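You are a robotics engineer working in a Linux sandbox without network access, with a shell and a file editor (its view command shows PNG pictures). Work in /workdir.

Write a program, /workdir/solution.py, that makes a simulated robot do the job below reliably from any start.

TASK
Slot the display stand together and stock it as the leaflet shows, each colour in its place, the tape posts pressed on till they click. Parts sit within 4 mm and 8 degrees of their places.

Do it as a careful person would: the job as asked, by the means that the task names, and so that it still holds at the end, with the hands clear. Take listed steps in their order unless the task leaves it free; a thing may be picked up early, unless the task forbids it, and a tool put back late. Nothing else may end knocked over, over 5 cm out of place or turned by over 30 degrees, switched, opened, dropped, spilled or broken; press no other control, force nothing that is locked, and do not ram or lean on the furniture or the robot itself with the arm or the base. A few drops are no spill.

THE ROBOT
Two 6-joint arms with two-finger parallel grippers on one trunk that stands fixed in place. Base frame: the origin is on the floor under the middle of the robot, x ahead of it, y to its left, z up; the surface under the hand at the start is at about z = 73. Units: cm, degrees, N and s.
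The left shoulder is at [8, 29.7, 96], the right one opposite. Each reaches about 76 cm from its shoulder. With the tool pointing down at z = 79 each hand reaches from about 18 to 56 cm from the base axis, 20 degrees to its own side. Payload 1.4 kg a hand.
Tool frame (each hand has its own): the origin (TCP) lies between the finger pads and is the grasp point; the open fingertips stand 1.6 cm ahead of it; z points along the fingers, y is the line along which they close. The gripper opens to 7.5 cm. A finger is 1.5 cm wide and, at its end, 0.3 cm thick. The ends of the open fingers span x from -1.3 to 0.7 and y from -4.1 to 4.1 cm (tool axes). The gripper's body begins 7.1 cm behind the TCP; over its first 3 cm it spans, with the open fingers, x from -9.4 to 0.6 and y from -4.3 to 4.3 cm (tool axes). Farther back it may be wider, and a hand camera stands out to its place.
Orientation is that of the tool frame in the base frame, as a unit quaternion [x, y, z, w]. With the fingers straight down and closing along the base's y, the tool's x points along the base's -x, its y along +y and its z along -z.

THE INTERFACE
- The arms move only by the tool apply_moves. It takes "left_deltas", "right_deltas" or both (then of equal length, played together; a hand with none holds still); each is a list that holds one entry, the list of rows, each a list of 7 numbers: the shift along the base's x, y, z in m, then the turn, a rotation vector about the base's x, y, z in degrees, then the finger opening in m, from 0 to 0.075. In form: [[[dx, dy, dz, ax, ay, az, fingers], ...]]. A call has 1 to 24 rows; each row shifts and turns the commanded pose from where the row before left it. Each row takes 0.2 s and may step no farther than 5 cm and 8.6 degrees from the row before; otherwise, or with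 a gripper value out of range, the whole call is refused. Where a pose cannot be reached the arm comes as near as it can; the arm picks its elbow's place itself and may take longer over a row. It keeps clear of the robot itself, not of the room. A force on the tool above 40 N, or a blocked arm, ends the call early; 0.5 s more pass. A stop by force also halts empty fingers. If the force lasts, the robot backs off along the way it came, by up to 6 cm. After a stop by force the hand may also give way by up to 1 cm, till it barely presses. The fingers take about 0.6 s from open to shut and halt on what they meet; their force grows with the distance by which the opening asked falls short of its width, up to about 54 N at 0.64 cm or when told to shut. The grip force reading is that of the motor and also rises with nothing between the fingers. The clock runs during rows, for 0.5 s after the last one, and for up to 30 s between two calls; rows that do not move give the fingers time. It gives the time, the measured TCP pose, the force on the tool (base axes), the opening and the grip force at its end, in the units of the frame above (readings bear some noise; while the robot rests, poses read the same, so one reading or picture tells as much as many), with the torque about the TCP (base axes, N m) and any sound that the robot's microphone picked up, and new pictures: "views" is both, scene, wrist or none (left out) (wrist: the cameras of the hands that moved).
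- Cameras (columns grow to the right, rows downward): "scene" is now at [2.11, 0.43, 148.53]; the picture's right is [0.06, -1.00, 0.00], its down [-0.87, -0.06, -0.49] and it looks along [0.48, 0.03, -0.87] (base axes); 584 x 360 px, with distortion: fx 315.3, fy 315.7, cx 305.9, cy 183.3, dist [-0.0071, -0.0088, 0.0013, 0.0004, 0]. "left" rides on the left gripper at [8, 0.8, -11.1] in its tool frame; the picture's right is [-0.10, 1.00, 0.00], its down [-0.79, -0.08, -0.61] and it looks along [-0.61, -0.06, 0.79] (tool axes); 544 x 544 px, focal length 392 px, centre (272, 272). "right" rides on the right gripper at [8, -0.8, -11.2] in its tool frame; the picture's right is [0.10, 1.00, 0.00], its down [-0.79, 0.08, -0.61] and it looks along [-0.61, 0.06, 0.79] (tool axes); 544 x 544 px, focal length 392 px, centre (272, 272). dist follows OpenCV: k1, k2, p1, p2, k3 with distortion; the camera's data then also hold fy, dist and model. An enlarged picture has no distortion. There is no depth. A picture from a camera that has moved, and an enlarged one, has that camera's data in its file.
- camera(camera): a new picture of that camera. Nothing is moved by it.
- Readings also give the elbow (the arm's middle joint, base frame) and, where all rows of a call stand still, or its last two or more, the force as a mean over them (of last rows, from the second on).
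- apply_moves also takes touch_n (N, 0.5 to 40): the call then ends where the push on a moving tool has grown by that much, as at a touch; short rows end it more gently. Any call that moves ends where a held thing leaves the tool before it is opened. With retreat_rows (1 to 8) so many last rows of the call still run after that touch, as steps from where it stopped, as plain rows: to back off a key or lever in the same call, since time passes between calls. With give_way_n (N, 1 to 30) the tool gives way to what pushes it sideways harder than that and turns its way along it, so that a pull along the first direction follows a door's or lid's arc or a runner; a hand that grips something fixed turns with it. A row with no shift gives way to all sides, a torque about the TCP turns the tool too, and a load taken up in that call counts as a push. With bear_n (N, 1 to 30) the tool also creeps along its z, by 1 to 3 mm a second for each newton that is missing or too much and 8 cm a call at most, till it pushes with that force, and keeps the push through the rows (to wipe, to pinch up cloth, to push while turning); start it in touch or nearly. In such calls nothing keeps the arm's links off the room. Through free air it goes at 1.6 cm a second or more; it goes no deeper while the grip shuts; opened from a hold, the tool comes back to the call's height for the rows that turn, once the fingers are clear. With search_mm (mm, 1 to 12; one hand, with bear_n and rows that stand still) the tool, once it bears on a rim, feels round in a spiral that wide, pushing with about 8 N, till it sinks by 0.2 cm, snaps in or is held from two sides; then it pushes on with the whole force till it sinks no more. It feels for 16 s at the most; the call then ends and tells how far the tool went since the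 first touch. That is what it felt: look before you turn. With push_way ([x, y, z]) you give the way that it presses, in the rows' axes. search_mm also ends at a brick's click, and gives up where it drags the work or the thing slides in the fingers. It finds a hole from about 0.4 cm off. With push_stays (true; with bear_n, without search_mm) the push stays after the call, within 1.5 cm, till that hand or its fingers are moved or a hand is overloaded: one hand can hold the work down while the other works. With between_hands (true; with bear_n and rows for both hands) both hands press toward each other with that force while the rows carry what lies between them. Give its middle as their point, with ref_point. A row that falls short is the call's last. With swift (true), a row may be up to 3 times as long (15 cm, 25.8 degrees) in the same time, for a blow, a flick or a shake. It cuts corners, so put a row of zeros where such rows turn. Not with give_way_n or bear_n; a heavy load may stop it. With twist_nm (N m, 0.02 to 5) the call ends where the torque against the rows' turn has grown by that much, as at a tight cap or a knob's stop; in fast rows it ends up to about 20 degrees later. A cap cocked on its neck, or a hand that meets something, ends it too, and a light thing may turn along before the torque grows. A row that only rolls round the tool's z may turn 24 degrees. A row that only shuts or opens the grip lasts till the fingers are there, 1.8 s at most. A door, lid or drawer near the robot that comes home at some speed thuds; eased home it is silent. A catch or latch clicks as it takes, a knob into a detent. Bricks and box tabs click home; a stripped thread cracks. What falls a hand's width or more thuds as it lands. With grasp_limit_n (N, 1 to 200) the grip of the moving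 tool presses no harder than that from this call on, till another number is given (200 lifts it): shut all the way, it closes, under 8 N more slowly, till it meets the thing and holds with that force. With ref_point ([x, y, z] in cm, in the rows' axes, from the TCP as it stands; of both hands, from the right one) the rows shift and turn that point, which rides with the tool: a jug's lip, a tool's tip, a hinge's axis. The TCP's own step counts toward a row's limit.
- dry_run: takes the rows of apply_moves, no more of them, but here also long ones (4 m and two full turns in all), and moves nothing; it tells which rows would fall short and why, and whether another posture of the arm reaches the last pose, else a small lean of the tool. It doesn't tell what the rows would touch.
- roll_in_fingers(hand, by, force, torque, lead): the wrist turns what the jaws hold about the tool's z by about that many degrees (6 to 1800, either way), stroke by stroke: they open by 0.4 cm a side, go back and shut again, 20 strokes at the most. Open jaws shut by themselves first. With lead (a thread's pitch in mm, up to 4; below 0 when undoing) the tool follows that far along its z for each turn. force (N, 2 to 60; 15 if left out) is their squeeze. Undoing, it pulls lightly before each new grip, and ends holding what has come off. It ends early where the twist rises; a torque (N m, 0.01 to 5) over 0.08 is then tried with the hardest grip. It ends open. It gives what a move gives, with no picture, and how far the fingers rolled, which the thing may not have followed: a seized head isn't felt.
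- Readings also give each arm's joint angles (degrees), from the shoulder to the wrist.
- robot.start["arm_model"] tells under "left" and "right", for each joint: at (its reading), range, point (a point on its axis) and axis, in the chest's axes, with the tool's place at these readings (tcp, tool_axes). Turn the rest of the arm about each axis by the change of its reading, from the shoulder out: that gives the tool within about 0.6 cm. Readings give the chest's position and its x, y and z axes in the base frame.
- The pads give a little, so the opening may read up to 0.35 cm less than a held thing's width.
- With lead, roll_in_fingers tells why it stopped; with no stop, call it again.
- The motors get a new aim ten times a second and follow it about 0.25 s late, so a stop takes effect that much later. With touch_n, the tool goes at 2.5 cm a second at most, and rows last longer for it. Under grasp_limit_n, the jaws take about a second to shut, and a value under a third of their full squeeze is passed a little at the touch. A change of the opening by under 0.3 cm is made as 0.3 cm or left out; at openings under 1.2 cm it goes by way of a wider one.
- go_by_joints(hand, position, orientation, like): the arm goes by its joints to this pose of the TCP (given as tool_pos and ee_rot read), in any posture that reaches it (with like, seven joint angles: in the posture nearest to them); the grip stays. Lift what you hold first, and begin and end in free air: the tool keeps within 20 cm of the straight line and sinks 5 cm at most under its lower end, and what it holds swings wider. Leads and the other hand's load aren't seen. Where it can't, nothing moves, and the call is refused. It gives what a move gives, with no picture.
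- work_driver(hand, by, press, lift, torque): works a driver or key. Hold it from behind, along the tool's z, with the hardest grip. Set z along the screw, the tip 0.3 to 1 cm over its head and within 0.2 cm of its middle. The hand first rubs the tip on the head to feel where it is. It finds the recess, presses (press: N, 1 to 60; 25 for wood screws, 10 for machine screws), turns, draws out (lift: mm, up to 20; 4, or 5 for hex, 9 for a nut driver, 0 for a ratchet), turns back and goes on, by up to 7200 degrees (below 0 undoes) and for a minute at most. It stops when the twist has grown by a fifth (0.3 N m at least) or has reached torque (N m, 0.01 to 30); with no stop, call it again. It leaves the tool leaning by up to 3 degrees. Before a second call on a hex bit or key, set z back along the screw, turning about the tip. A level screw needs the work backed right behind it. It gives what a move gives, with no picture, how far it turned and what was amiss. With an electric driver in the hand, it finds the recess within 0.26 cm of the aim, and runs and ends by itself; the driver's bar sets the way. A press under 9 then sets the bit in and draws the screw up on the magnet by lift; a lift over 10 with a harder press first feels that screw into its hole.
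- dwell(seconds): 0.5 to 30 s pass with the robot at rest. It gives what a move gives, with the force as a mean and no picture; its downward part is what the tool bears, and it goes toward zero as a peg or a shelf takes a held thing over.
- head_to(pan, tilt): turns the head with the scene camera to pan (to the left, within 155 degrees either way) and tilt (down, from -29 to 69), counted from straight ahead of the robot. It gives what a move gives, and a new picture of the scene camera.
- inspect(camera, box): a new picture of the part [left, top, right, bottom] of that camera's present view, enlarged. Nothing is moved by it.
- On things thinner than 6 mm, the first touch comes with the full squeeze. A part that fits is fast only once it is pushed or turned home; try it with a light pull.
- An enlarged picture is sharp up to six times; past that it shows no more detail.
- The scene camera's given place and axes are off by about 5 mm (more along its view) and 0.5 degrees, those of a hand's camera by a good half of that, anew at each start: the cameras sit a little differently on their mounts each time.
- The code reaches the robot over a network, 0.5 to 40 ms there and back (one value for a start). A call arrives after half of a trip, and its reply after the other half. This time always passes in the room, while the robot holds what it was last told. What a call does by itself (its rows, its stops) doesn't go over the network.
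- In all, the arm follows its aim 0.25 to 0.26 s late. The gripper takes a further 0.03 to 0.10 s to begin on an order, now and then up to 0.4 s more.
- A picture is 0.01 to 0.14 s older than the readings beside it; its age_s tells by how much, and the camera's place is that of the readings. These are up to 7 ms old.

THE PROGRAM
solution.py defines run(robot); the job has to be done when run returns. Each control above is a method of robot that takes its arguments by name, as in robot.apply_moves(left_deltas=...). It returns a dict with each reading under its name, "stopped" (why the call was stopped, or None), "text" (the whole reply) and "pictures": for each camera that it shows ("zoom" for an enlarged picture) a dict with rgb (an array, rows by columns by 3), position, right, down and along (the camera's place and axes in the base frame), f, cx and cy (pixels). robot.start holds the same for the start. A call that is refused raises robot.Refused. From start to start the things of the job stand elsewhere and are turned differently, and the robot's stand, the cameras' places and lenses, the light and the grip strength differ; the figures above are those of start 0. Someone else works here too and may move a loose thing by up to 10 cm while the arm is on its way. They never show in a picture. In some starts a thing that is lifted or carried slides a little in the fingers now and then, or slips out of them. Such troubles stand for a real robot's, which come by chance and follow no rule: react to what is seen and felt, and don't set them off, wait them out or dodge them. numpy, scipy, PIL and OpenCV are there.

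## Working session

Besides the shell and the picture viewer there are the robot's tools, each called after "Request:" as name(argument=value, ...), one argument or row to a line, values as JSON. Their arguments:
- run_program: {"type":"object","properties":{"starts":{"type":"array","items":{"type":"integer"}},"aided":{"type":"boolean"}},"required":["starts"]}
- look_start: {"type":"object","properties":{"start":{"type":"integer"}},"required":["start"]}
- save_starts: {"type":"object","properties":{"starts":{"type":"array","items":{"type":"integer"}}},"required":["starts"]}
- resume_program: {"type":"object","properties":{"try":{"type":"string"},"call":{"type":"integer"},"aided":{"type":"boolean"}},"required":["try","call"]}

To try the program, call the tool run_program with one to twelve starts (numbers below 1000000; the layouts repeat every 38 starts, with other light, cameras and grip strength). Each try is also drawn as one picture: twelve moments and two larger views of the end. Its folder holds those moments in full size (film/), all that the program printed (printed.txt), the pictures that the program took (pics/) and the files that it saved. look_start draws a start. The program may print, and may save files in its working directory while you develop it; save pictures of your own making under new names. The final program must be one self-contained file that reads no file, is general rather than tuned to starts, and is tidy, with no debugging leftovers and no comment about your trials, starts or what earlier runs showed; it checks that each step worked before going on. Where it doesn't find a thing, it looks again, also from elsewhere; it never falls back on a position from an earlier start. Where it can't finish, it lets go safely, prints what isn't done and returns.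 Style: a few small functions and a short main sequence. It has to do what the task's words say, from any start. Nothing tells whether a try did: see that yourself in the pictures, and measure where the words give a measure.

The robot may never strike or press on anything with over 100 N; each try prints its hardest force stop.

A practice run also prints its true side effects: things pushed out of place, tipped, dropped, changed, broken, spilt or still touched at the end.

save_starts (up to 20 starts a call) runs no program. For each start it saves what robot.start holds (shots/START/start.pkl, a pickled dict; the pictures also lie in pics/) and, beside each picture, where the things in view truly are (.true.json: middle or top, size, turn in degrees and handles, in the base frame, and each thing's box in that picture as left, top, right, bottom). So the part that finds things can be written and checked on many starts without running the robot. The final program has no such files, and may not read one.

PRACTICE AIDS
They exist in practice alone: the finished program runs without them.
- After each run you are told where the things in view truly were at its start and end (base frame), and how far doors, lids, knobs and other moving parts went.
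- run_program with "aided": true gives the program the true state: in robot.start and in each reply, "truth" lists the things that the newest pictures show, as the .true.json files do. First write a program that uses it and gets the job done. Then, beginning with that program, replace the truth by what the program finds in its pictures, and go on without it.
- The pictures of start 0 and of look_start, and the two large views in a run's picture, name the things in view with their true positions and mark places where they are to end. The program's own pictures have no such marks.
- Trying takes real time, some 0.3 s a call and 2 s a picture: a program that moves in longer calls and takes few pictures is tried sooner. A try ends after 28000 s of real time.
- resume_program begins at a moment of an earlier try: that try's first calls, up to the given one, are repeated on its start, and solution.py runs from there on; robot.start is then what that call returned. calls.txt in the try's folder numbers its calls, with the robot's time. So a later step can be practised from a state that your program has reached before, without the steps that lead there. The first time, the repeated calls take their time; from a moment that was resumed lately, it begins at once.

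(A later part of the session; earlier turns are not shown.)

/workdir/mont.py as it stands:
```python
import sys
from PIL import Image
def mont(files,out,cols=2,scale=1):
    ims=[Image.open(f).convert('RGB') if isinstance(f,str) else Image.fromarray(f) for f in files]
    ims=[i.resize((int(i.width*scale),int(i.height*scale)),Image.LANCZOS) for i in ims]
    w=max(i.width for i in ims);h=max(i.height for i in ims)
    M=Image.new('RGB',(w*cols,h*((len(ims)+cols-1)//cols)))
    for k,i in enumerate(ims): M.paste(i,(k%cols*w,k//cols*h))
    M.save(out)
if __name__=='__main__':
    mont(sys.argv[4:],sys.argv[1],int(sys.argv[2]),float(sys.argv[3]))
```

```bash
cd /workdir; grep -n "mount header" -A32 runs/055_start216/log.txt | head -60 | cut -c1-260; ls runs/055_start216/fit | tail -40 | tr '\n' ' '
```

```text
647:[1047 1121s] > mount header
648-[1047 1121s] > pick header
649-[1048 1122s]   route left [[51.0, 17.0, 84.0], [54.0, 16.0, 82.0]] 0.2s
650-[1052 1124s]   fit186 sight 0.1s m=0.85 m0=0.00 n=110 [-0.11  0.21 -0.03 -0.25 -0.32  0.08]
651-[1052 1124s]   fit187 look_at 0.0s m=0.81 m0=0.81 n=58 [ 0.33 -0.05 -0.05  0.    0.    0.03]
652-[1055 1125s] < reach 3 [ 0.05  0.01  0.05 -0.02 -0.05 -0.03]
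653-[1056 1126s] < reach 1 [ 0.09  0.01  0.17 -0.15 -0.32 -0.  ]
654-[1058 1128s] < pick left worth 0.83 lean 60 width 0.5
655-[1058 1128s] > fit_in left
656-[1058 1130s]   route left [[42.0, 16.0, 104.0], [52.0, 2.0, 100.0]] 1.2s
657-[1061 1135s]   route right [[45.0, -8.0, 105.0]] 0.2s
658-[1066 1142s]   fit188 gauge 0.8s m=0.59 m0=0.08 n=972 [-0.26  0.1   0.05 -0.66 -0.48  0.29] [ 0.   -0.03  0.    0.    0.    0.16] [0.   0.01 0.07 3.33 0.19 0.01] [ 0.04 -0.   -0.    3.5  -0.56  0.02] [-0.08  0.03  0.04 -0.14  0.04 -0.18] [ 0.   -0.01  0.  
659-[1066 1143s]   fit189 gauge 0.8s m=0.61 m0=0.07 n=962 [-0.12  0.04  0.01 -0.62 -0.36  0.44] [ 0.07 -0.07  0.    0.    0.    0.31] [-0.01  0.01  0.08  3.46  0.6   0.05] [ 0.06 -0.01 -0.05  3.49 -0.18 -0.02] [-0.36  0.13  0.24 -0.12  0.33 -0.26] [-0.    0.02
660-[1066 1144s]   fit190 gauge 0.7s m=0.61 m0=0.06 n=968 [-0.28  0.12  0.05 -0.71 -0.56  0.34] [ 0.01 -0.04  0.    0.    0.    0.22] [ 0.    0.01  0.13  3.24 -0.11  0.01] [ 0.06 -0.   -0.    3.5  -0.61  0.05] [-0.4   0.09  0.4  -0.19  0.31 -0.29] [ 0.02 -0.22
661-[1066 1145s]   fit191 gauge 0.9s m=0.62 m0=0.10 n=961 [-0.25  0.16  0.13 -0.8  -0.37  0.25] [ 0.03 -0.03  0.    0.    0.    0.17] [-0.03  0.    0.2   3.16 -0.17 -0.02] [ 0.05  0.    0.07  3.56 -0.73  0.04] [-0.07 -0.07  0.28 -0.12  0.15 -0.05] [-0.  0. -0.
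662-[1066 1146s]   fit192 gauge 1.0s m=0.56 m0=0.13 n=1116 [-0.23  0.11  0.13 -0.74 -0.42  0.33] [ 0.06 -0.04  0.    0.    0.    0.15] [-0.    0.01  0.18  3.3   0.08  0.01] [ 0.06 -0.    0.08  3.55 -0.6   0.04] [-0.35  0.08  0.34 -0.15  0.24 -0.25] [ 0.01 -0.0
663-[1066 1149s]   fit193 gauge 2.7s m=0.63 m0=0.14 n=954 [-0.29  0.17  0.04 -0.77 -0.43  0.17] [-0.05 -0.01  0.    0.    0.    0.08] [-0.01  0.    0.11  3.09 -0.5  -0.07] [ 0.    0.01 -0.03  3.45 -0.47  0.02] [ 0.09 -0.17  0.29 -0.12  0.15  0.07] [-0.01  0.07
664-[1066 1149s] ! fit_in Trouble can't see the header over the stand
665-[1066 1149s] ! mount Trouble can't see the header over the stand
666-[1066 1149s] > back_off
667-[1066 1149s]   route left [[45.0, 16.0, 105.0], [15.0, 54.0, 98.0]] 0.6s
668-[1069 1158s]   route right [[15.0, -54.0, 98.0]] 0.3s
669-[1072 1162s]   fit194 refit_stand 0.6s m=0.85 m0=0.96 n=1318 [-0.01 -0.    0.    0.    0.    0.03] [ 0.04  0.01 -0.01  2.71 -0.01 -0.05] [-0.   -0.   -0.02  2.61 -0.21 -0.04] [-0.02 -0.18  0.    0.01 -0.21  0.26] [ 0.01 -0.34  0.   -0.03 -0.06  0.24] [ 0.0
670-[1072 1162s] look 14s stock 0.09
671:[1072 1162s] > mount header
672-[1072 1162s] > fit_in left
673-[1073 1164s]   route left [[52.0, 1.0, 102.0], [52.0, 1.0, 100.0]] 0.6s
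674-[1077 1169s]   route right [[46.0, -11.0, 105.0]] 0.1s
675-[1082 1175s]   fit195 gauge 2.5s m=0.60 m0=0.09 n=1271 [ 0.05  0.02  0.16 -0.72  0.61 -0.68] [-0.02 -0.06  0.    0.    0.   -0.04] [ 0.06 -0.02 -0.09  0.09 -0.07 -0.09] [-0.02  0.02  0.11  1.86 -0.79  0.05] [0. 0. 0. 0. 0. 0.] [-0.06 -0.05 -0.06  0.02  0.1
676-[1082 1176s]   fit196 gauge 0.7s m=0.63 m0=0.07 n=1247 [-0.17 -0.03  0.28 -0.54 -0.01 -0.4 ] [ 0.03 -0.    0.    0.    0.   -0.13] [ 0.04 -0.   -0.03  0.02  0.14 -0.07] [-0.03  0.    0.   -0.04 -0.18 -0.06] [0. 0. 0. 0. 0. 0.] [-0.08 -0.02  0.07 -0.05  0.0
677-[1082 1177s]   fit197 gauge 0.8s m=0.63 m0=0.09 n=1252 [-0.13  0.    0.18 -0.45 -0.04 -0.34] [ 0.03 -0.    0.    0.    0.   -0.12] [ 0.03 -0.01 -0.02 -0.07  0.04 -0.07] [-0.02  0.01 -0.02 -0.03 -0.21 -0.02] [0. 0. 0. 0. 0. 0.] [-0.06 -0.03  0.08 -0.06  0.0
678-[1082 1178s]   fit198 gauge 1.2s m=0.65 m0=0.07 n=1267 [-0.2  -0.    0.19 -0.42 -0.13 -0.44] [ 0.01 -0.    0.    0.    0.   -0.13] [ 0.04 -0.01 -0.06 -0.07 -0.16 -0.04] [-0.02  0.01 -0.02 -0.02 -0.28 -0.03] [0. 0. 0. 0. 0. 0.] [-0.08 -0.02  0.1  -0.05  0. 
679-[1082 1179s]   fit199 gauge 0.9s m=0.60 m0=0.14 n=1352 [-0.19 -0.01  0.17 -0.37 -0.13 -0.48] [ 0.01  0.01  0.    0.    0.   -0.21] [ 0.03 -0.01 -0.07 -0.06 -0.1  -0.02] [-0.02  0.01  0.   -0.02 -0.2  -0.03] [0. 0. 0. 0. 0. 0.] [-0.05  0.01  0.07 -0.04  0.0
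680-[1082 1180s]   fit200 gauge 1.0s m=0.66 m0=0.10 n=1251 [-0.2  -0.04  0.19 -0.4  -0.11 -0.47] [ 0.01 -0.    0.    0.    0.   -0.15] [ 0.03 -0.   -0.08 -0.01 -0.06 -0.02] [-0.02  0.01 -0.03 -0.03 -0.2  -0.05] [0. 0. 0. 0. 0. 0.] [-0.06 -0.01  0.07 -0.05  0.0
681-[1082 1180s] ! fit_in Trouble can't see the header over the stand
682-[1082 1180s] ! mount Trouble can't see the header over the stand
683-[1082 1180s] > back_off
684-[1082 1181s]   route left [[52.0, 1.0, 101.0], [15.0, 54.0, 98.0]] 0.5s
685-[1085 1188s]   route right [[15.0, -54.0, 98.0]] 0.2s
686-[1088 1191s]   fit201 refit_stand 0.9s m=0.86 m0=0.93 n=1347 [0.01 0.01 0.   0.   0.   0.06] [ 0.04  0.02 -0.02 -0.01 -0.2  -0.01] [ 0.    0.01 -0.03 -0.05 -0.39 -0.04] [-0.03  0.   -0.01 -0.06 -0.21  0.13] [-0.02  0.    0.02 -0.14 -0.08  0.11] [-0.04 -0. 
687-[1088 1192s] look 12s stock 0.10
688:[1088 1192s] > mount header
689-[1088 1192s] > fit_in left
690-[1089 1193s]   route left [[38.0, 24.0, 106.0], [52.0, 2.0, 100.0]] 0.4s
691-[1093 1201s]   route right [[39.0, -8.0, 106.0]] 0.2s
692-[1098 1209s]   fit202 gauge 0.6s m=0.43 m0=0.10 n=628 [-0.11  0.27  0.07 -0.38  0.11  0.25] [-0.07 -0.25  0.    0.    0.   -0.1 ] [ 0.05  0.04  0.09  2.17 -0.17  0.1 ] [-0.01 -0.02 -0.09  0.93  0.59 -0.12] [0. 0. 0. 0. 0. 0.] [0. 0. 0. 0. 0. 0.] [-0.04 -0.
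693-[1098 1210s]   fit203 gauge 0.7s m=0.45 m0=0.15 n=638 [-0.05 -0.11  0.13 -0.51 -0.1   0.45] [-0.38 -0.4   0.    0.    0.   -0.55] [0.01 0.02 0.02 3.68 1.28 0.08] [ 0.   -0.01 -0.01  1.53  1.86 -0.11] [0. 0. 0. 0. 0. 0.] [0. 0. 0. 0. 0. 0.] [ 0.08 -0.67  0.
694-[1098 1211s]   fit204 gauge 0.6s m=0.44 m0=0.12 n=644 [ 0.31  0.29  0.45 -1.06  1.64  0.59] [0.13 0.21 0.   0.   0.   0.89] [ 0.01  0.02  0.05  2.36 -0.18  0.02] [ 0.   -0.02 -0.2   0.84  1.29 -0.1 ] [0. 0. 0. 0. 0. 0.] [0. 0. 0. 0. 0. 0.] [-0.2  -0.45  0.
695-[1098 1211s]   fit205 gauge 0.7s m=0.48 m0=0.09 n=588 [-0.11  0.28  0.64 -0.85  1.37  0.37] [-0.64 -0.24  0.    0.    0.   -0.09] [ 0.02  0.02 -0.01  2.99  0.85  0.09] [ 0.01 -0.01 -0.16  0.81  0.26 -0.1 ] [0. 0. 0. 0. 0. 0.] [0. 0. 0. 0. 0. 0.] [-0.51 -0.
696-[1098 1212s]   fit206 gauge 1.0s m=0.42 m0=0.07 n=721 [-0.74  0.3   0.17 -0.84 -0.53  0.08] [-0.29  0.13  0.    0.    0.   -0.84] [ 0.03  0.03 -0.14  3.38  1.03  0.14] [-0.01 -0.03 -0.1   2.04 -2.27 -0.13] [0. 0. 0. 0. 0. 0.] [0. 0. 0. 0. 0. 0.] [-0.43 -0.
697-[1098 1213s]   fit207 gauge 0.6s m=0.45 m0=0.08 n=622 [-0.28  0.17  0.34 -0.74  0.47  0.38] [-0.07 -0.27  0.    0.    0.   -0.1 ] [ 0.01  0.02 -0.06  3.1   0.47  0.11] [ 0.01 -0.02 -0.15  0.96  0.66 -0.12] [0. 0. 0. 0. 0. 0.] [0. 0. 0. 0. 0. 0.] [-0.35 -0.
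698-[1098 1213s] ! fit_in Trouble can't see the header over the stand
699-[1098 1213s] ! mount Trouble can't see the header over the stand
700-[1098 1213s] > back_off
701-[1098 1213s]   route left [[15.0, 54.0, 98.0]] 0.1s
702-[1100 1222s]   route right [[15.0, -54.0, 98.0]] 0.1s
703-[1103 1226s]   fit208 refit_stand 0.6s m=0.87 m0=0.95 n=1341 [ 0.   -0.01  0.    0.    0.   -0.04] [ 0.03  0.   -0.01  0.01 -0.14  0.  ] [ 0.02 -0.01 -0.01 -0.06 -0.21  0.05] [ 0.    0.02  0.01 -0.04 -0.19 -0.05] [-0.01  0.05  0.05 -0.01 -0.01 -0.04] [ 0.0
704-[1103 1226s] look 13s stock 0.11
705:[1103 1226s] > mount header
706-[1103 1226s] > fit_in left
185.jpg 186.jpg 187.jpg 188.jpg 189.jpg 190.jpg 191.jpg 192.jpg 193.jpg 194.jpg 195.jpg 196.jpg 197.jpg 198.jpg 199.jpg 200.jpg 201.jpg 202.jpg 203.jpg 204.jpg 205.jpg 206.jpg 207.jpg 208.jpg 209.jpg 210.jpg 211.jpg 212.jpg 213.jpg 214.jpg 215.jpg 216.jpg 217.jpg 218.jpg 219.jpg 220.jpg 221.jpg 222.jpg 223.jpg 224.jpg 
```

```bash
cd /workdir; awk -F'[][ ]' '$2>=318 && $2<=380' runs/055_start213/log.txt | cut -c1-230; sed -n 1,200p src/h_bench.py
```

```text
[318 347s] < reach 1 [ 0.02  0.05  0.02  0.13 -0.08 -0.15]
[320 349s] < pick right worth 0.81 lean 10 width 4.9
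[320 349s] > fit_in right
[320 353s]   route right [[37.0, -28.0, 90.0], [38.0, -7.0, 84.0], [40.0, -5.0, 82.0]] 4.2s
[324 359s]   route left [[24.0, 1.0, 93.0]] 0.3s
[329 364s]   fit58 gauge 0.4s m=0.81 m0=0.86 n=1224 [ 0.06  0.17 -0.34  0.63  0.57 -0.19] [ 0.01  0.    0.    0.    0.   -0.04] [ 0.03  0.01  0.06  0.15 -0.04 -0.09] [-0.05 -0.02 -0.   -0.19  0.22 -0.02] [-0.03  0.15  0.02 -0.33  
[329 364s] < gauge 3 #58 m0.81 [[-1.01, -0.04, 3.0], [-0.88, -0.02, 3.38]] rot [ 1.   0.4 -0.2] slid [ 0.  -0.  -0.1] right side[ 0.1  0.2 -0. ] left side[-0.  -0.2  0.2]
[332 367s] < aim 2 [[0.06, 0.09, 1.48], [0.19, 0.11, 1.89]]
[335 369s]   fit59 gauge 0.6s m=0.81 m0=0.85 n=1265 [ 0.01  0.22 -0.46  0.58  0.26 -0.18] [ 0.01  0.    0.    0.    0.   -0.04] [ 0.03  0.01  0.03  0.29  0.24 -0.09] [-0.08 -0.02  0.03 -0.14  0.13 -0.04] [-0.08  0.16 -0.03 -0.6   
[335 369s] < gauge 3 #59 m0.81 [[-0.01, 0.09, 1.48], [0.2, 0.11, 1.77]] rot [ 0.8 -0.  -0.3] slid [ 0.  -0.  -0.1] right side[0.  0.3 0.2] left side[ 0.  -0.1  0.1]
[338 373s] < aim 3 [[0.1, 0.18, 1.69], [0.2, 0.19, 2.09]]
[342 376s]   fit60 gauge 0.8s m=0.81 m0=0.84 n=1269 [-0.02  0.25 -0.55  0.73  0.3  -0.15] [ 0.02 -0.01  0.    0.    0.   -0.04] [-0.02 -0.01  0.02  0.25 -0.07  0.05] [-0.08 -0.03  0.02 -0.62  0.4  -0.01] [-0.08  0.12 -0.03 -0.48 -
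[342 376s] < gauge 3 #60 m0.81 [[-0.09, -0.02, 0.83], [-0.14, -0.07, 1.0]] rot [0.6 1.  0.3] slid [ 0.  -0.  -0.2] right side[ 0.   0.2 -0.1] left side[ 0.  -0.6  0.4]
[343 377s] < bear_down 1 F=0.0 [[-0.12, 0.16, 0.4], [-0.15, 0.11, 0.84]]
[346 378s]   fit61 gauge 0.4s m=0.82 m0=0.84 n=1237 [-0.    0.29 -0.6   0.71  0.29 -0.21] [ 0.02  0.    0.    0.    0.   -0.05] [ 0.03 -0.    0.05 -2.13 -0.31  0.04] [-0.05 -0.01  0.03 -3.35  0.15  0.  ] [-0.07  0.16 -0.01 -0.45 -
[346 378s] < gauge 3 #61 m0.82 [[-0.14, 0.07, 0.25], [-0.14, -0.02, 1.01]] rot [2.3 0.9 0.2] slid [ 0.1  0.  -1. ] right side[ 0.1 -2.1 -0.3] left side[ 0.  -3.4  0.2]
[348 383s] < bear_down 2 F=1.4 [[-0.05, -0.23, 0.07], [-0.03, -0.3, 0.4]]
[351 384s]   fit62 gauge 0.5s m=0.81 m0=0.85 n=1328 [-0.05  0.3  -0.63  0.83  0.33 -0.15] [ 0.02 -0.01  0.    0.    0.   -0.06] [ 0.01 -0.01  0.02  3.73  0.63  0.01] [ 0.01 -0.02  0.03  3.01  0.48 -0.05] [ 0.02  0.02 -0.04 -0.37 -
[351 384s] < gauge 3 #62 m0.81 [[-0.04, -0.02, 0.02], [0.01, -0.05, 0.39]] rot [ 1.1  0.5 -0.1] slid [ 0.1  0.  -1. ] right side[0.  3.7 0.6] left side[0.  3.  0.5]
[352 386s] < bear_down 1 F=0.0 [[-0.04, 0.0, -0.0], [-0.06, -0.04, 0.03]]
[355 387s]   fit63 gauge 0.5s m=0.81 m0=0.86 n=1343 [-0.05  0.3  -0.65  0.86  0.34 -0.14] [ 0.02 -0.01  0.    0.    0.   -0.06] [-0.02 -0.    0.03  3.57  0.46 -0.05] [-0.02 -0.02  0.05  3.3   0.75 -0.05] [ 0.03 -0.   -0.02 -0.32 -
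[355 387s] < gauge 3 #63 m0.81 [[-0.01, -0.05, 0.01], [-0.03, -0.05, 0.0]] rot [ 0.1 -0.   0. ] slid [ 0.1 -0.  -1. ] right side[0.  3.6 0.5] left side[0.  3.3 0.7]
[355 388s]   route left [[15.0, 54.0, 98.0]] 0.1s
[360 395s]   route right [[31.0, -16.0, 89.0], [15.0, -54.0, 98.0]] 0.1s
[366 398s]   fit64 refit_stand 0.5s m=0.88 m0=0.97 n=2771 [-0.    0.    0.    0.    0.   -0.01] [-0.    0.01 -0.01  0.   -0.24 -0.04] [ 0.01  0.01 -0.   -0.04 -0.07 -0.02] [ 0.   -0.02  0.01 -0.06 -0.08  0.07]
[375 404s] look 9s LOST middle post stock 0.00
[375 404s] > mount pink shelf
[375 404s] > pick pink shelf
[376 405s]   route right [[35.0, -43.0, 93.0], [55.0, -39.0, 77.0]] 0.2s
[379 407s]   fit65 sight 0.1s m=1.00 m0=0.00 n=297 [ 0.18  0.01  0.13 -0.28 -0.15  0.3 ]
[379 407s]   fit66 look_at 0.1s m=1.00 m0=1.00 n=219 [-0.01 -0.    0.    0.    0.   -0.03]
[380 407s] < reach 1 [ 0.08  0.14  0.02  0.16 -0.05 -0.04]
# ---------------------------------------------------------------- the bench: what stands where

class Bench:
    """All places are kept in the frame of the scene camera, which is levelled on the base and then stays still."""

    def __init__(self, robot):
        self.robot, self.kit = robot, make_kit()
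        self.base, self.header = self.kit[0], self.kit[-1]
        self.rack = Part("rack", block_shape((105, 120, 112), 9, 7.5, 0, 3), 180)
        self.left, self.right = self.arms = Arm(robot, 1), Arm(robot, -1)
        for arm in self.arms:
            arm.jump(arm.home())
        self.eye = self.gain = self.size = self.mat = self.back = None
        self.clutter = []

    def parts(self, *kinds):
        return [part for part in self.kit if part.kind in kinds]

    def placed(self):
        """All that stands somewhere."""
        return [part for part in self.kit + [self.rack] if part.T is not None and not self.holder(part)]

    def loose(self):
        """The small parts that lie on the table."""
        return [part for part in self.placed() if part.kind in SMALL and not part.seated]

    def bodies(self, without=()):
        return [part.body() for part in self.placed() if part not in without]

    def room(self, without=()):
        return Room(self.bodies(without), self.clutter)

    def other(self, arm):
        return self.right if arm is self.left else self.left

    def holder(self, part):
        return next((arm for arm in self.arms if arm.held is part), None)

    def room_for(self, arm):
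        """The room with the other arm in it."""
        other = self.other(arm)
        return Room(self.bodies() + other.load(), self.clutter, arm_balls(other.side, other.q, other.width) + [0, 0, 0, 2.5])

    def photograph(self, points, zoom):
        """Enlarged pictures of the scene camera that show all these points."""
        pixels, size, views = self.eye.pixels(np.array(points, float)).clip(0, self.size), self.size // zoom, []
        low = np.minimum(pixels.min(0), pixels.mean(0) - size / 2).clip(0, self.size - size)
        high = np.maximum(pixels.max(0), low + size)
        count = np.ceil((high - low - 8) / (size - 8) - 1e-6).astype(int)
        for left in np.linspace(low[0], high[0] - size[0], count[0]):
            for top in np.linspace(low[1], high[1] - size[1], count[1]):
                box = [int(left), int(top), int(left + size[0]), int(top + size[1])]
                views.append(View(self.robot.inspect(camera="scene", box=box)["pictures"]["zoom"], self.gain))
                views[-1].T = self.eye.T
        return views

    def glance(self, point):
        """One enlarged picture round a point, with the arms masked."""
        view = self.photograph([point], 4)[0]
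        for ball in np.concatenate([arm_balls(arm.side, arm.q, arm.width) for arm in self.arms]):
            view.cover(ball[:3] + corners(-np.ones(3), np.ones(3)) * 0.8 * ball[3], 4)
        return view

    def whole_table(self):
        return self.photograph([(x, y, z) for x, z in ((18, 73), (84, 73), (84, 94)) for y in (-58, 48)], 3)

    def level(self, views):
        seen = locate(views, [self.base.body()], self.base.T[:3, 3], doubt(0.7, 0.7))[0].motion() @ self.base.T
        self.base.T = level_pose(seen, TABLE)
        self.eye.T = self.base.T @ inv(seen) @ self.eye.T
        for view in views:
            view.T = self.eye.T

    def survey(self, tilt):
        """Turns the head to the table and finds the base, on which the camera is levelled."""
        picture = self.robot.head_to(pan=0, tilt=tilt)["pictures"]["scene"]
        self.gain = mat_gain(from_above([View(picture)], TABLE))
        self.eye, self.size = View(picture, self.gain), np.array(picture["rgb"].shape[1::-1])
        views = self.whole_table()
        self.base.T = find(views, self.base, [], bare_mat(views)[1])
        if self.base.T is not None:
            self.level(views)
            self.base.seated, self.mat, self.back = True, bare_mat(views)[1], self.base.T[0, 3] + 10
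            self.find_lost(views)
            posts = [post for post in self.parts("post") if post.T is not None]
            for post, T in zip(posts, sorted((post.T for post in posts), key=lambda T: -T[1, 3])):
                post.T = T
            self.map_clutter(views)
        return self.base.seated

    def lost(self):
        return [part for part in self.kit if part.T is None]

    def find_lost(self, views):
        for part in self.parts("shelf", "header") + self.parts("side") + self.parts(*SMALL)[::-1]:
            if part.T is None:
                part.T, part.cleared = self.find_in_rack(views, part), False
            if part.T is None and part.kind != "side":
                part.T = find(views, part, self.placed(), self.mat)
            if part is self.header and part.T is not None and self.rack.T is None:
                self.rack.T = part.T @ pose((0.4, 5, -0.6))

    def find_in_rack(self, views, part):
        for y in (-5, 0, 5) if part.kind in UPRIGHT and self.rack.T is not None else ():
            T = self.rack.T @ pose((-0.4, y, 0.6))
            if all(np.linalg.norm(other.T[:3, 3] - T[:3, 3]) > 4 for other in self.placed() if other.kind in UPRIGHT):
                for along in (0.5, 2):
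                    sigma = np.kron(np.eye(2), T[:3, :3]) @ doubt([along, 0.3, 0], [1, 0, 0.5])
                    play, match = locate(views, [(part.shape, T)], T[:3, 3], sigma, self.bodies())
                    if match > 0.45:
                        return play.motion() @ T
        return None

    def map_clutter(self, views):
        """Maps what covers the mat without belonging to the kit: low things, and the leaflet at the back."""
        strange = cv2.erode(self.mat, np.ones((5, 5))) * (1 - bare_mat(views)[0])
        for part in self.placed():
            shade = [self.eye.on_level(pixel, TABLE)[:2] for pixel in
                     self.eye.pixels(apply(part.T, corners(part.low - 0.4, part.high + 0.4)))]
            cv2.fillConvexPoly(strange, cv2.convexHull(((shade - GRID[0, 0]) / CELL)[:, ::-1].astype(np.int32)), 0)
        strange = cv2.morphologyEx(strange, cv2.MORPH_OPEN, np.ones((5, 5)))
        self.clutter = [(CELL * cv2.distanceTransform(1 - covered, cv2.DIST_L2, 5), top)
                        for covered, top in ((strange, TABLE + 10.5), (strange * (GRID[..., 0] > self.back), TABLE + 32))]

    def travel(self, arm, T):
        """Takes the hand through free air to T."""
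        if not arm.synced:
            arm.jump(chain(arm.side, arm.q)[0])
        arm.local = np.eye(4)
        goal, ends = arm.joints(T), [joints_for(arm.side, end)[0] for end in (arm.hand(), T)]
        if not (way := route(arm, *ends, self.room_for(arm)) or route(arm, *ends, self.room_for(arm))):
            raise Trouble("no free way")
        for corner in way[:-1]:
            arm.follow(leg(arm.side, arm.q, arm.joints(chain(arm.side, corner)[0]), 2.5), learn=False)
        arm.follow(leg(arm.side, arm.q, goal, 2.5))

    def park(self, arm):
        if np.linalg.norm(arm.hand()[:3, 3] - arm.home()[:3, 3]) > 6:
            self.travel(arm, arm.home())
            arm.synced = False

    def calibrate(self, arm):
        """Lets the hand camera see its fingertips, and then the table from several places."""
        for azimuth, lean in ((20, 62), (0, 70), (-20, 66), (40, 50)):
            self.travel(arm, pose([36, (30 + azimuth / 4) * arm.side, 103], pointing(azimuth * arm.side, lean)))
            if arm.find_fingertips():
                break
        seen, middle = 0, self.base.T[:3, 3]
        for azimuth, back, lean in ((20, 20, 12), (45, 24, 20), (-5, 22, 18), (30, 28, 25), (10, 14, 10)):
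            spot = middle * [1, 1, 0] + [0, 6 * arm.side, 94] - rot(Z, -azimuth * arm.side) @ X * back
            T = pose(spot, pointing(-azimuth * arm.side, lean))
            if seen < 3 and joints_for(arm.side, T)[1] > 5 and self.room().clearance(arm.side, arm.joints(T), 7.5) > 3:
                self.travel(arm, T)
                if not seen:
                    arm.gain = 1.0
                    arm.gain = mat_gain(arm.view().rgb)
                seen += arm.sight([arm.view()], self.bodies())
        self.park(arm)
        return seen > 0
```

View /workdir/runs/055_start216/fit/188.jpg

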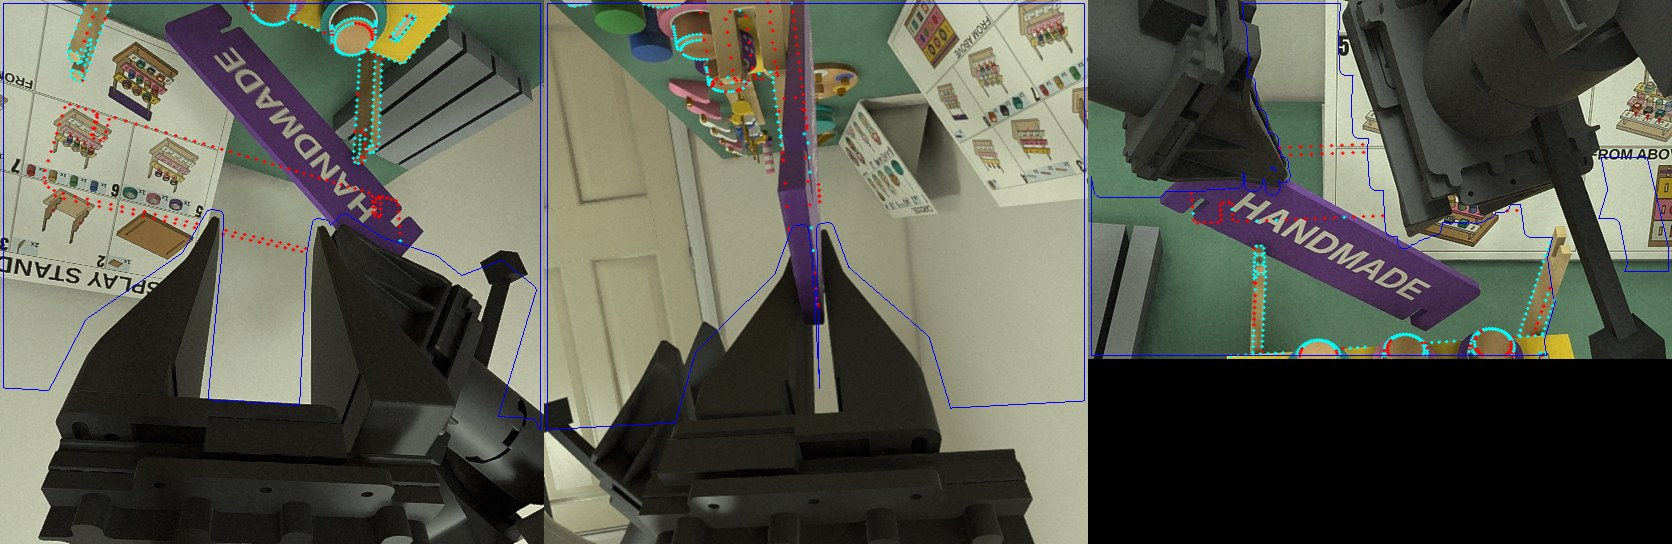

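```bash
cd /workdir; python3 mont.py o.png 1 0.75 runs/055_start213/fit/064.jpg; python3 -c "
from PIL import Image; print(Image.open('o.png').size)"; ls runs/055_start213/ck* | head -30 | tr '\n' ' '; grep "left post\|middle post\|right post" runs/055_start213/log.txt | head -12 | cut -c1-200
```

```text
(876, 269)
runs/055_start213/ck1049.pkl runs/055_start213/ck109.pkl runs/055_start213/ck1097.pkl runs/055_start213/ck1153.pkl runs/055_start213/ck1208.pkl runs/055_start213/ck1275.pkl runs/055_start213/ck133.pkl runs/055_start213/ck158.pkl runs/055_start213/ck180.pkl runs/055_start213/ck211.pkl runs/055_start213/ck265.pkl runs/055_start213/ck311.pkl runs/055_start213/ck37.pkl runs/055_start213/ck375.pkl runs/055_start213/ck432.pkl runs/055_start213/ck504.pkl runs/055_start213/ck562.pkl runs/055_start213/ck592.pkl runs/055_start213/ck60.pkl runs/055_start213/ck679.pkl runs/055_start213/ck724.pkl runs/055_start213/ck785.pkl runs/055_start213/ck839.pkl runs/055_start213/ck85.pkl runs/055_start213/ck889.pkl runs/055_start213/ck947.pkl runs/055_start213/ck999.pkl [60 115s] > set_aside left post
[60 116s] > pick left post
[158 208s] > set_aside middle post
[158 209s] > pick middle post
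[180 229s] look 7s white shelf [0.4 1.  0.3] middle post [ 0.5 -0.3  0. ] stock 0.00
[375 404s] look 9s LOST middle post stock 0.00
[432 451s] look 11s LOST middle post stock 0.00
[504 515s] look 11s LOST middle post stock 0.00
[504 515s] > mount left post
[504 516s] > pick left post
[562 575s] look 14s LOST middle post stock 0.00
[562 575s] > mount middle post
```

```bash
cd /workdir; awk -F'[][ ]' '$2>=436 && $2<=470' runs/055_start215/log.txt | cut -c1-200; grep -n "left the tool" runs/0*/log.txt | grep STOP | cut -c1-150; cat src/i_plan.py
```

```text
[438 455s]   route right [[30.0, -28.0, 94.0], [15.0, -54.0, 98.0]] 0.3s
[444 459s]   fit75 refit_stand 1.2s m=0.87 m0=0.97 n=3469 [-0.  0.  0.  0.  0. -0.] [-0.01 -0.01 -0.02 -0.   -0.33 -0.06] [-0.01 -0.01 -0.03  0.11 -0.34  0.03] [ 0.01 -0.06 -0.    0.02 -0.14 -0.03]
[444 462s] look 7s stock 0.00
[444 462s] > mount pink shelf
[444 462s] > pick pink shelf
[445 463s]   route right [[35.0, -40.0, 89.0], [60.0, -39.0, 77.0]] 0.3s
[448 465s]   fit76 sight 0.1s m=0.98 m0=0.00 n=309 [ 0.15  0.17  0.1  -0.05 -0.2   0.34]
[448 465s]   fit77 look_at 0.1s m=0.98 m0=0.98 n=235 [ 0.01 -0.   -0.01  0.    0.   -0.04]
[449 465s] < reach 1 [ 0.12  0.12  0.01  0.08 -0.07  0.18]
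[450 466s] < reach 1 [ 0.04  0.08 -0.01  0.   -0.23  0.13]
[452 468s] STOP apply_moves stopped in row 14 (right hand): the held thing left the tool; the commanded pose is now the measured one
[452 468s] ! pick Trouble stopped in row 14 (right hand): the held thing left the tool; the commanded pose is now the measured one
[452 468s] ! mount Trouble stopped in row 14 (right hand): the held thing left the tool; the commanded pose is now the measured one
[452 468s] > back_off
[454 469s]   route right [[30.0, -47.0, 92.0], [15.0, -54.0, 98.0]] 0.6s
[460 473s]   fit78 refit_stand 1.4s m=0.87 m0=0.97 n=3470 [ 0. -0.  0.  0.  0. -0.] [-0.02 -0.02 -0.02 -0.01 -0.32 -0.06] [-0.01 -0.01 -0.03  0.1  -0.34  0.02] [ 0.01 -0.06 -0.    0.02 -0.14 -0.03]
[469 479s] look 11s pink shelf found [ 61.18 -39.25  73.  ] stock 0.00
[469 479s] > mount pink shelf
[469 479s] > pick pink shelf
[470 480s]   route right [[41.0, -41.0, 91.0], [60.0, -39.0, 77.0]] 0.5s
runs/043_start12/log.txt:614:[1132 1459s] STOP apply_moves stopped in row 10 (left hand): the held thing left the tool; the commanded pose is now the 
runs/043_start6/log.txt:239:[461 594s] STOP apply_moves stopped in row 7 (right hand): the held thing left the tool; the commanded pose is now the mea
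runs/051_start60/log.txt:143:[241 370s] STOP apply_moves stopped in row 13 (right hand): the held thing left the tool; the commanded pose is now the m
runs/051_start90/log.txt:158:[256 400s] STOP apply_moves stopped in row 7 (left hand): the held thing left the tool; the commanded pose is now the mea
runs/055_start215/log.txt:264:[452 468s] STOP apply_moves stopped in row 14 (right hand): the held thing left the tool; the commanded pose is now the 
# ---------------------------------------------------------------- choosing grasps and places

GRIPS = {"base": [(-4.8, 10.92, 0.75), (-4.8, -10.92, 0.75)], "side": [(0.5, 0, 4.6), (0.5, 0, 5.9)], "shelf": [(0, 0, 0.05)],
         "header": [(0, 0, 3.6), (-3, 0, 3.6), (-6, 0, 3.6)], "post": [(0, 0, 0.6)], "roll": [(0, 0, 0.25)],
         "jar": [(0, 0, 1.6)], "stamp": [(0, 0, 0.95)]}
RELEASE = {"base": 0.4, "side": 3, "header": 3, "jar": 1.0, "roll": 0.8}  # how far the fingers open to let go, if not by 1.5


def grasp_at(low_tip, lean):
    """The tool's pose with the fingers' ends at this point, their lower corner at its height."""
    R = pointing(0, lean)
    return pose(low_tip + 0.7 * np.sin(np.radians(lean)) * Z - R @ FINGER_END, R)


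def turns(part):
    return [pose(R=rot(Z, angle)) for angle in range(0, 360, part.period or 15)]


def ease(arm, T, rise, width, room):
    """1 for a tool pose that is well in reach and clear of the room, below 0 for one that can't be had."""
    q, spare = joints_for(arm.side, T)
    spare = min(spare, joints_for(arm.side, shifted(T, rise * Z))[1]) - 3
    if spare < 0:
        return spare / 25
    return min(1, spare / 25, room.clearance(arm.side, q, width) / 0.9) + spare / 500


class Plan:
    """The best way for one of the arms to take a part from start and to put it at goal."""

    def __init__(self, arms, part, start, goal, room_start, room_goal):
        self.worth, rise = -np.inf, 5 if part.kind == "header" else 3.5
        for arm, tip, lean in itertools.product(arms, GRIPS[part.kind], range(20 if part.kind == "side" else 10, 70, 5)):
            grasp, ends = grasp_at(tip, lean), []
            for T, spare, room in ((goal, min(RELEASE.get(part.kind, 1.5), 1.5), room_goal), (start, 1.5, room_start)):
                if not ends or ends[0][0] > self.worth:
                    ends.append(max(((ease(arm, T @ turn @ grasp, rise, part.width + spare, room), index)
                                     for index, turn in enumerate(turns(part)))))
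            cost = lean / (120 if part.kind == "post" else 250) + abs(tip[0]) / 80
            worth = min(ends)[0] + (0.1 * max(ends)[0] - min(cost, 0.7 * min(ends)[0]) - cost / 20) * (min(ends)[0] > 0)
            if len(ends) == 2 and worth > self.worth:
                self.worth, self.arm, self.grasp = worth, arm, grasp
                self.turn_goal, self.turn_start = (turns(part)[index] for _, index in ends)

    def balls(self, T):
        """The arm as it holds the part at T."""
        return arm_balls(self.arm.side, joints_for(self.arm.side, T @ self.grasp)[0], 4)


def plan_now(bench, part):
    room = bench.room([part])
    return Plan(bench.arms, part, part.T, bench.base.T @ part.seat, room, room)


def plan_ahead(bench, part, start, site):
    """The plan for the part once its turn has come, with the base at site."""
    number = bench.kit.index(part)
    bodies = [(other.shape, site @ other.seat) for other in bench.kit[:number]]
    bodies += [other.body() for other in bench.kit[number + 1:] + [bench.rack]
               if other.T is not None and (part.kind in SMALL or other.kind not in SMALL)]
    room = Room(bodies, bench.clutter)
    return Plan(bench.arms, part, start, site @ part.seat, room, room)


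def base_track(start, end, corner):
    """Poses of the base on its way, straight or first toward the robot and then sideways."""
    stops = [start] + [shifted(start, X * (end[0, 3] - start[0, 3]))] * corner + [end]
    return [twist(gap(A, B) * share, A[:3, 3]) @ A for A, B in zip(stops, stops[1:])
            for share in np.linspace(0, 1, int(np.linalg.norm(gap(A, B))) + 2)[1:]]


def site_worth(bench, site, least=-np.inf):
    """How well the arms can fit the big parts with the base at site; the count stops once it is under least."""
    worth = 0.4
    for part in (bench.header, bench.kit[5], bench.kit[1], bench.kit[2]):
        if worth > least:
            worth = min(worth, plan_ahead(bench, part, part.T, site).worth)
    return worth


def choose_track(bench):
    """Where to draw the base so that the arms can fit all the big parts, with little to clear away."""
    start, rim = bench.base.T, bench.base.shape.rows[:, 0] * [1, 1, 0] + 0.5 * Z
    room, small = bench.room([bench.base] + bench.parts(*SMALL)), np.array([part.T[:3, 3] for part in bench.loose()])
    wanted = min(1.8, room.distances(apply(start, rim)).min() - 0.3)
    edge = GRID[..., 0][bench.mat[:, len(GRID[0]) // 2] > 0].min()
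    options = [(0.0, [start])]
    for x, y, yaw, corner in itertools.product(np.arange(36, 50, 1.5), range(-12, 13, 2), (-5, 0, 5, 10), (0, 1)):
        track = base_track(start, pose((x, y, TABLE), rot(Z, yaw)), corner)
        overhang = edge - apply(track[-1], rim)[:, 0].min()
        if overhang < 3.5 and room.distances(np.concatenate([apply(T, rim[::3]) for T in track[::-2]])).min() > wanted:
            crossed = np.any([(abs(apply(inv(T), small)[:, :2]) < [13.3, 15.3]).all(1) for T in track[::-2]], 0).sum()
            options.append((0.08 + 0.02 * crossed + 0.05 * max(overhang, 0) + abs(yaw) / 300 + 0.01 * corner, track))
    best, chosen = -np.inf, None
    for cost, track in sorted(options, key=lambda option: option[0]):
        worth = site_worth(bench, track[-1], best + cost) - cost
        if worth > best and (len(track) == 1 or plan_ahead(bench, bench.base, start, track[-1]).worth > 0.03):
            best, chosen = worth, track
    return chosen


class Lane:
    """The room on the table that is needed to draw the base to its site, and that is wanted for fitting the big parts."""

    def __init__(self, bench, track):
        self.site, bodies, balls = track[-1], [(bench.base.shape, T) for T in track[::-2]], [np.zeros((0, 4))]
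        if len(track) > 1:
            plan = plan_ahead(bench, bench.base, track[0], self.site)
            balls += [plan.balls(T @ plan.turn_start) for T in track[::-2]]
        self.needed = Room(bodies, [], np.concatenate(balls))
        for part in bench.parts("side", "shelf"):
            if not part.seated and part.T is not None:
                plan = plan_ahead(bench, part, part.T, self.site)
                balls += [plan.balls(part.T @ plan.turn_start), plan.balls(self.site @ part.seat @ plan.turn_goal)]
        self.wanted = Room(bodies, [], np.concatenate(balls))


def elbow_room(part, room, spots=None):
    """The gap that the part has round it where it lies, or would have at each of the spots."""
    if spots is None:
        return elbow_room(part, room, part.T[None, :3, 3])[0]
    return np.minimum(room.distances(spots + 0.5 * Z), room.distances(spots + part.high[2] * Z)) - part.high[0]


def plan_aside(bench, part, lane, place):
    """A plan (or None) that brings a small part away from place to a spot from which it can be fitted later, and that spot."""
    room = bench.room([part])
    inside = CELL * cv2.distanceTransform(bench.mat, cv2.DIST_L2, 5) > part.high[0] + 1.3
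    inside &= (np.linalg.norm(abs(GRID) - [6, 30], axis=2) < 62) & (abs(GRID[..., 1]) < 52)
    inside &= np.linalg.norm(GRID - place[:2], axis=2) > (2 if np.allclose(place, part.T[:3, 3]) else 8)
    spots = np.insert(GRID[::2, ::2][inside[::2, ::2]], 2, TABLE, axis=1)
    free, off_needed, off_wanted = (elbow_room(part, around, spots) for around in (room, lane.needed, lane.wanted))
    away = spots - lane.site[:3, 3]
    cost = 30 * (2.4 - np.minimum(free, off_wanted - 0.5)).clip(0) - abs(away[:, 1]).clip(0, 38) + 3 * (away[:, 0] - 2).clip(0)
    cost = np.where((free > 1.2) & (off_needed > 1.5), cost + 0.7 * np.linalg.norm(spots - part.T[:3, 3], axis=1), np.inf)
    best, most = (0, None, None), Plan(bench.arms, part, part.T, part.T, room, room).worth
    for _ in range(40):
        if best[0] >= min(0.2, 0.8 * most) or cost.min() == np.inf:
            break
        spot = pose(spots[cost.argmin()], lane.site[:3, :3])
        cost[np.linalg.norm(spots - spot[:3, 3], axis=1) < 3] = np.inf
        worth = plan_ahead(bench, part, spot, lane.site).worth
        if worth > best[0]:
            plan = Plan(bench.arms, part, part.T, spot, room, room)
            best = max(best, (min(worth, plan.worth), plan, spot), key=lambda option: option[0])
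    return best[1:]


def next_to_clear(bench, lane):
    """The small part that is easiest to get at of those in the lane or, after them, of those that would be hard to fit later."""
    found = [part for part in bench.loose() if elbow_room(part, lane.needed) < (0.6 if part.cleared else 1.6)]
    found = found or [part for part in bench.loose() if not part.cleared and (
        elbow_room(part, lane.wanted) < 1.6 or plan_ahead(bench, part, part.T, lane.site).worth < 0.1)]
    return max(found, key=lambda part: elbow_room(part, bench.room([part])), default=None)
```

```bash
cd /workdir; cat t43.py; sed -n 1,90p src/e_survey.py; awk -F'[][ ]' '$2>=560 && $2<=640' runs/055_start213/log.txt | grep -v "route\|sight" | cut -c1-150; python3 - <<'E'
from PIL import Image
im=Image.open('runs/055_start213/film.png'); im.crop((0,600,640,1000)).resize((1280,800),Image.LANCZOS).save('o.png')
E
```

```text
__name__='x';exec(open('/workdir/t37.py').read())
SAVE[0]=False
num=lambda s:int(re.findall(r'\d+',s)[-1])
def last_views(run):
    b=restore(None,max(glob.glob(run+'/ck*.pkl'),key=num));fs=sorted(glob.glob(run+'/pics/*.png'),key=num)[::-1];vs=[]
    for f in fs:
        if 'zoom' not in f or vs and num(f)!=last-1: break
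        last=num(f);vs.append(View(load(f),b.gain));vs[-1].T=b.eye.T
    return b,vs
if 'show' in sys.argv:
  ims=[]
  for run,n in(('052_start53',16),('052_start51',16),('052_start54',18),('052_start47',18)):
    b,vs=last_views('/workdir/runs/'+run);p=b.kit[n];host=mates(b,p)[0][1];seat=host.T@inv(host.seat)@p.seat;v=vs[0]
    play,m=locate(vs,[(p.shape,seat)],apply(seat,(p.low+p.high)/2),doubt([.2,.2,0],[4,4,3]),b.bodies([p]));col=[]
    for T in(seat,play.motion()@seat):
        c=v.pixels(seat[:3,3]+Z).astype(int);im=cv2.resize(v.rgb[c[1]-35:c[1]+35,c[0]-35:c[0]+35].clip(0,255).astype(np.uint8),None,fx=5,fy=5,interpolation=cv2.INTER_CUBIC)
        for q in v.pixels(visible_edges(v,[(p.shape,T)],b.bodies([p]))[:,:3]): cv2.circle(im,tuple(((q-c+35.5)*5).astype(int)),2,(255,0,255),-1)
        col.append(im)
    ims.append(np.vstack(col))
  Image.fromarray(np.hstack(ims)).save('/workdir/o.png')
# ---------------------------------------------------------------- finding things on the table

CELL = 0.25
GRID = np.stack(np.meshgrid(np.arange(12, 90, CELL), np.arange(-64, 54, CELL), indexing="ij"), -1)


def cells(points):
    return tuple(np.rint((points[:, :2] - GRID[0, 0]) / CELL).astype(int).clip(0, np.array(GRID.shape[:2]) - 1).T)


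def likeness(rgb, colour, light=0.5):
    off = np.log(rgb.clip(0) + 12) - np.log(np.array(colour) + 12.0)
    mean = off.mean(-1, keepdims=True)
    return np.exp(-((off - mean) ** 2).sum(-1) / 0.04 - (mean[..., 0] / light) ** 2)


def from_above(views, z):
    """The views laid out on the level z as a map over GRID; black where nothing shows."""
    points = np.dstack([GRID, np.full(GRID.shape[:2], z)])
    total, weight = 0, 1e-6
    for view in views:
        pixels = view.pixels(points)
        shows = view.sample(view.free, pixels)[..., None].astype(np.float32)
        total, weight = total + shows * view.sample(view.smooth, pixels), weight + shows
    return total / weight


def mat_gain(rgb):
    """What brings a picture that shows the mat to the usual light."""
    red, green, blue = rgb.reshape(-1, 3).T + 1.0
    mat = (green > 1.06 * red) & (green > 1.04 * blue) & (green < 1.7 * red) & (green > 35)
    return MAT / np.median(rgb.reshape(-1, 3)[mat], 0) if mat.mean() > 0.01 else np.ones(3)


def footprint(part, yaw, margin):
    reach = int((np.hypot(*part.high[:2]) + 1.5) / CELL)
    offsets = np.stack(np.meshgrid(*[np.arange(-reach, reach + 1) * CELL] * 2, indexing="ij"), -1) @ rot(Z, yaw)[:2, :2]
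    if part.period == 0:
        radius = np.linalg.norm(offsets, axis=2)
        return ((radius < part.high[0] + margin) & (radius >= (part.kind == "roll") * (1.6 - margin))).astype(np.float32)
    return (abs(offsets) < part.high[:2] + margin).all(2).astype(np.float32)


def likely_poses(views, part, level, allowed, count):
    """Places where a patch of the part's colour and size stands out."""
    alike = likeness(from_above(views, level + part.high[2] * (1 if part.kind != "header" else 0.8)), part.shape.tint)
    yaws = {0: [0], 90: [0, 22, 45, 67]}.get(part.period, np.arange(-40, 41, 4))
    scores = []
    for yaw in yaws:
        inside = footprint(part, yaw, 0)
        around = footprint(part, yaw, 1.4) - footprint(part, yaw, 0.5)
        scores.append(cv2.filter2D(alike.astype(np.float32), -1, inside / inside.sum() - 0.8 * around / around.sum()))
    best, found = np.max(scores, 0) * allowed, []
    while len(found) < count and best.max() > 0.06:
        cell = np.unravel_index(best.argmax(), best.shape)
        found.append((best[cell], pose(np.r_[GRID[cell], level], rot(Z, yaws[np.argmax([s[cell] for s in scores])]))))
        best[np.linalg.norm(GRID - GRID[cell], axis=2) < 2.5] = 0
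    return found


def resting_doubt(part, shift, turn):
    return doubt([shift, shift, 0], [0, 0, turn if part.period else 0])


def find(views, part, others, mat):
    """The part's pose on the mat or in the rack, or None."""
    level, free, results = TABLE + 0.6 * (part.kind == "header"), mat.astype(float), []
    for other in others:
        local = apply(inv(other.T), np.dstack([GRID, np.full(GRID.shape[:2], other.T[2, 3])]))
        free[(abs(local[..., :2]) < other.high[:2] + 0.3).all(2)] = 0
    for score, T in likely_poses(views, part, level, free, 4):
        for turned in (T @ pose(R=rot(Z, yaw)) for yaw in ((0, 15, 30, 45, 60, 75) if part.period == 90 else (0,))):
            if not results or score > 0.4 * results[0][0]:
                play, match = locate(views, [(part.shape, turned)], T[:3, 3],
                                     resting_doubt(part, 0.5, 6 if part.period == 90 else 2), [other.body() for other in others])
                results.append((score, match, play.motion() @ turned))
    score, match, T = max(results, key=lambda r: r[0] + 1.5 * r[1], default=(0, 0, None))
    return T if match > 0.5 else None


def bare_mat(views):
    """Maps over GRID of where the bare mat shows, and of the whole mat."""
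    alike = likeness(from_above(views, TABLE), MAT, light=1.2)
    bare, surely = np.uint8(alike > 0.5), np.uint8(alike > 0.78)
    labels, sizes = cv2.connectedComponentsWithStats(cv2.morphologyEx(surely, cv2.MORPH_OPEN, np.ones((5, 5))))[1:3]
    covered = np.argwhere(np.isin(labels, 1 + np.nonzero(sizes[1:, -1] > 40 / CELL ** 2)[0]))
    return bare, cv2.fillConvexPoly(0 * bare, cv2.convexHull(covered[:, ::-1].astype(np.int32)), 1)
[562 575s] look 14s LOST middle post stock 0.00
[562 575s] > mount middle post
[562 575s] > search
[579 584s] > set_aside middle post
[583 588s]   fit90 refit_stand 2.2s m=0.89 m0=0.93 n=3870 [-0. -0.  0.  0.  0. -0.] [-0.01 -0.    0.02  0.11 -0.18 -0.02] [ 0.02  0.   -0.   -0.11  0.
[592 593s] look 8s LOST middle post stock 0.00
[592 593s] > mount middle post
[592 593s] > search
[624 616s] > pick middle post
[628 619s]   fit100 look_at 0.0s m=0.93 m0=0.93 n=112 [ 0. -0. -0.  0.  0.  0.]
[630 620s] < reach 2 [ 0.08 -0.13  0.09 -0.04  0.12 -0.16]
[632 621s] < reach 2 [ 0.16 -0.01  0.16  0.24 -0.59  0.04]
[634 623s] < pick right worth 0.48 lean 45 width 2.65
[634 623s] > fit_in right
```

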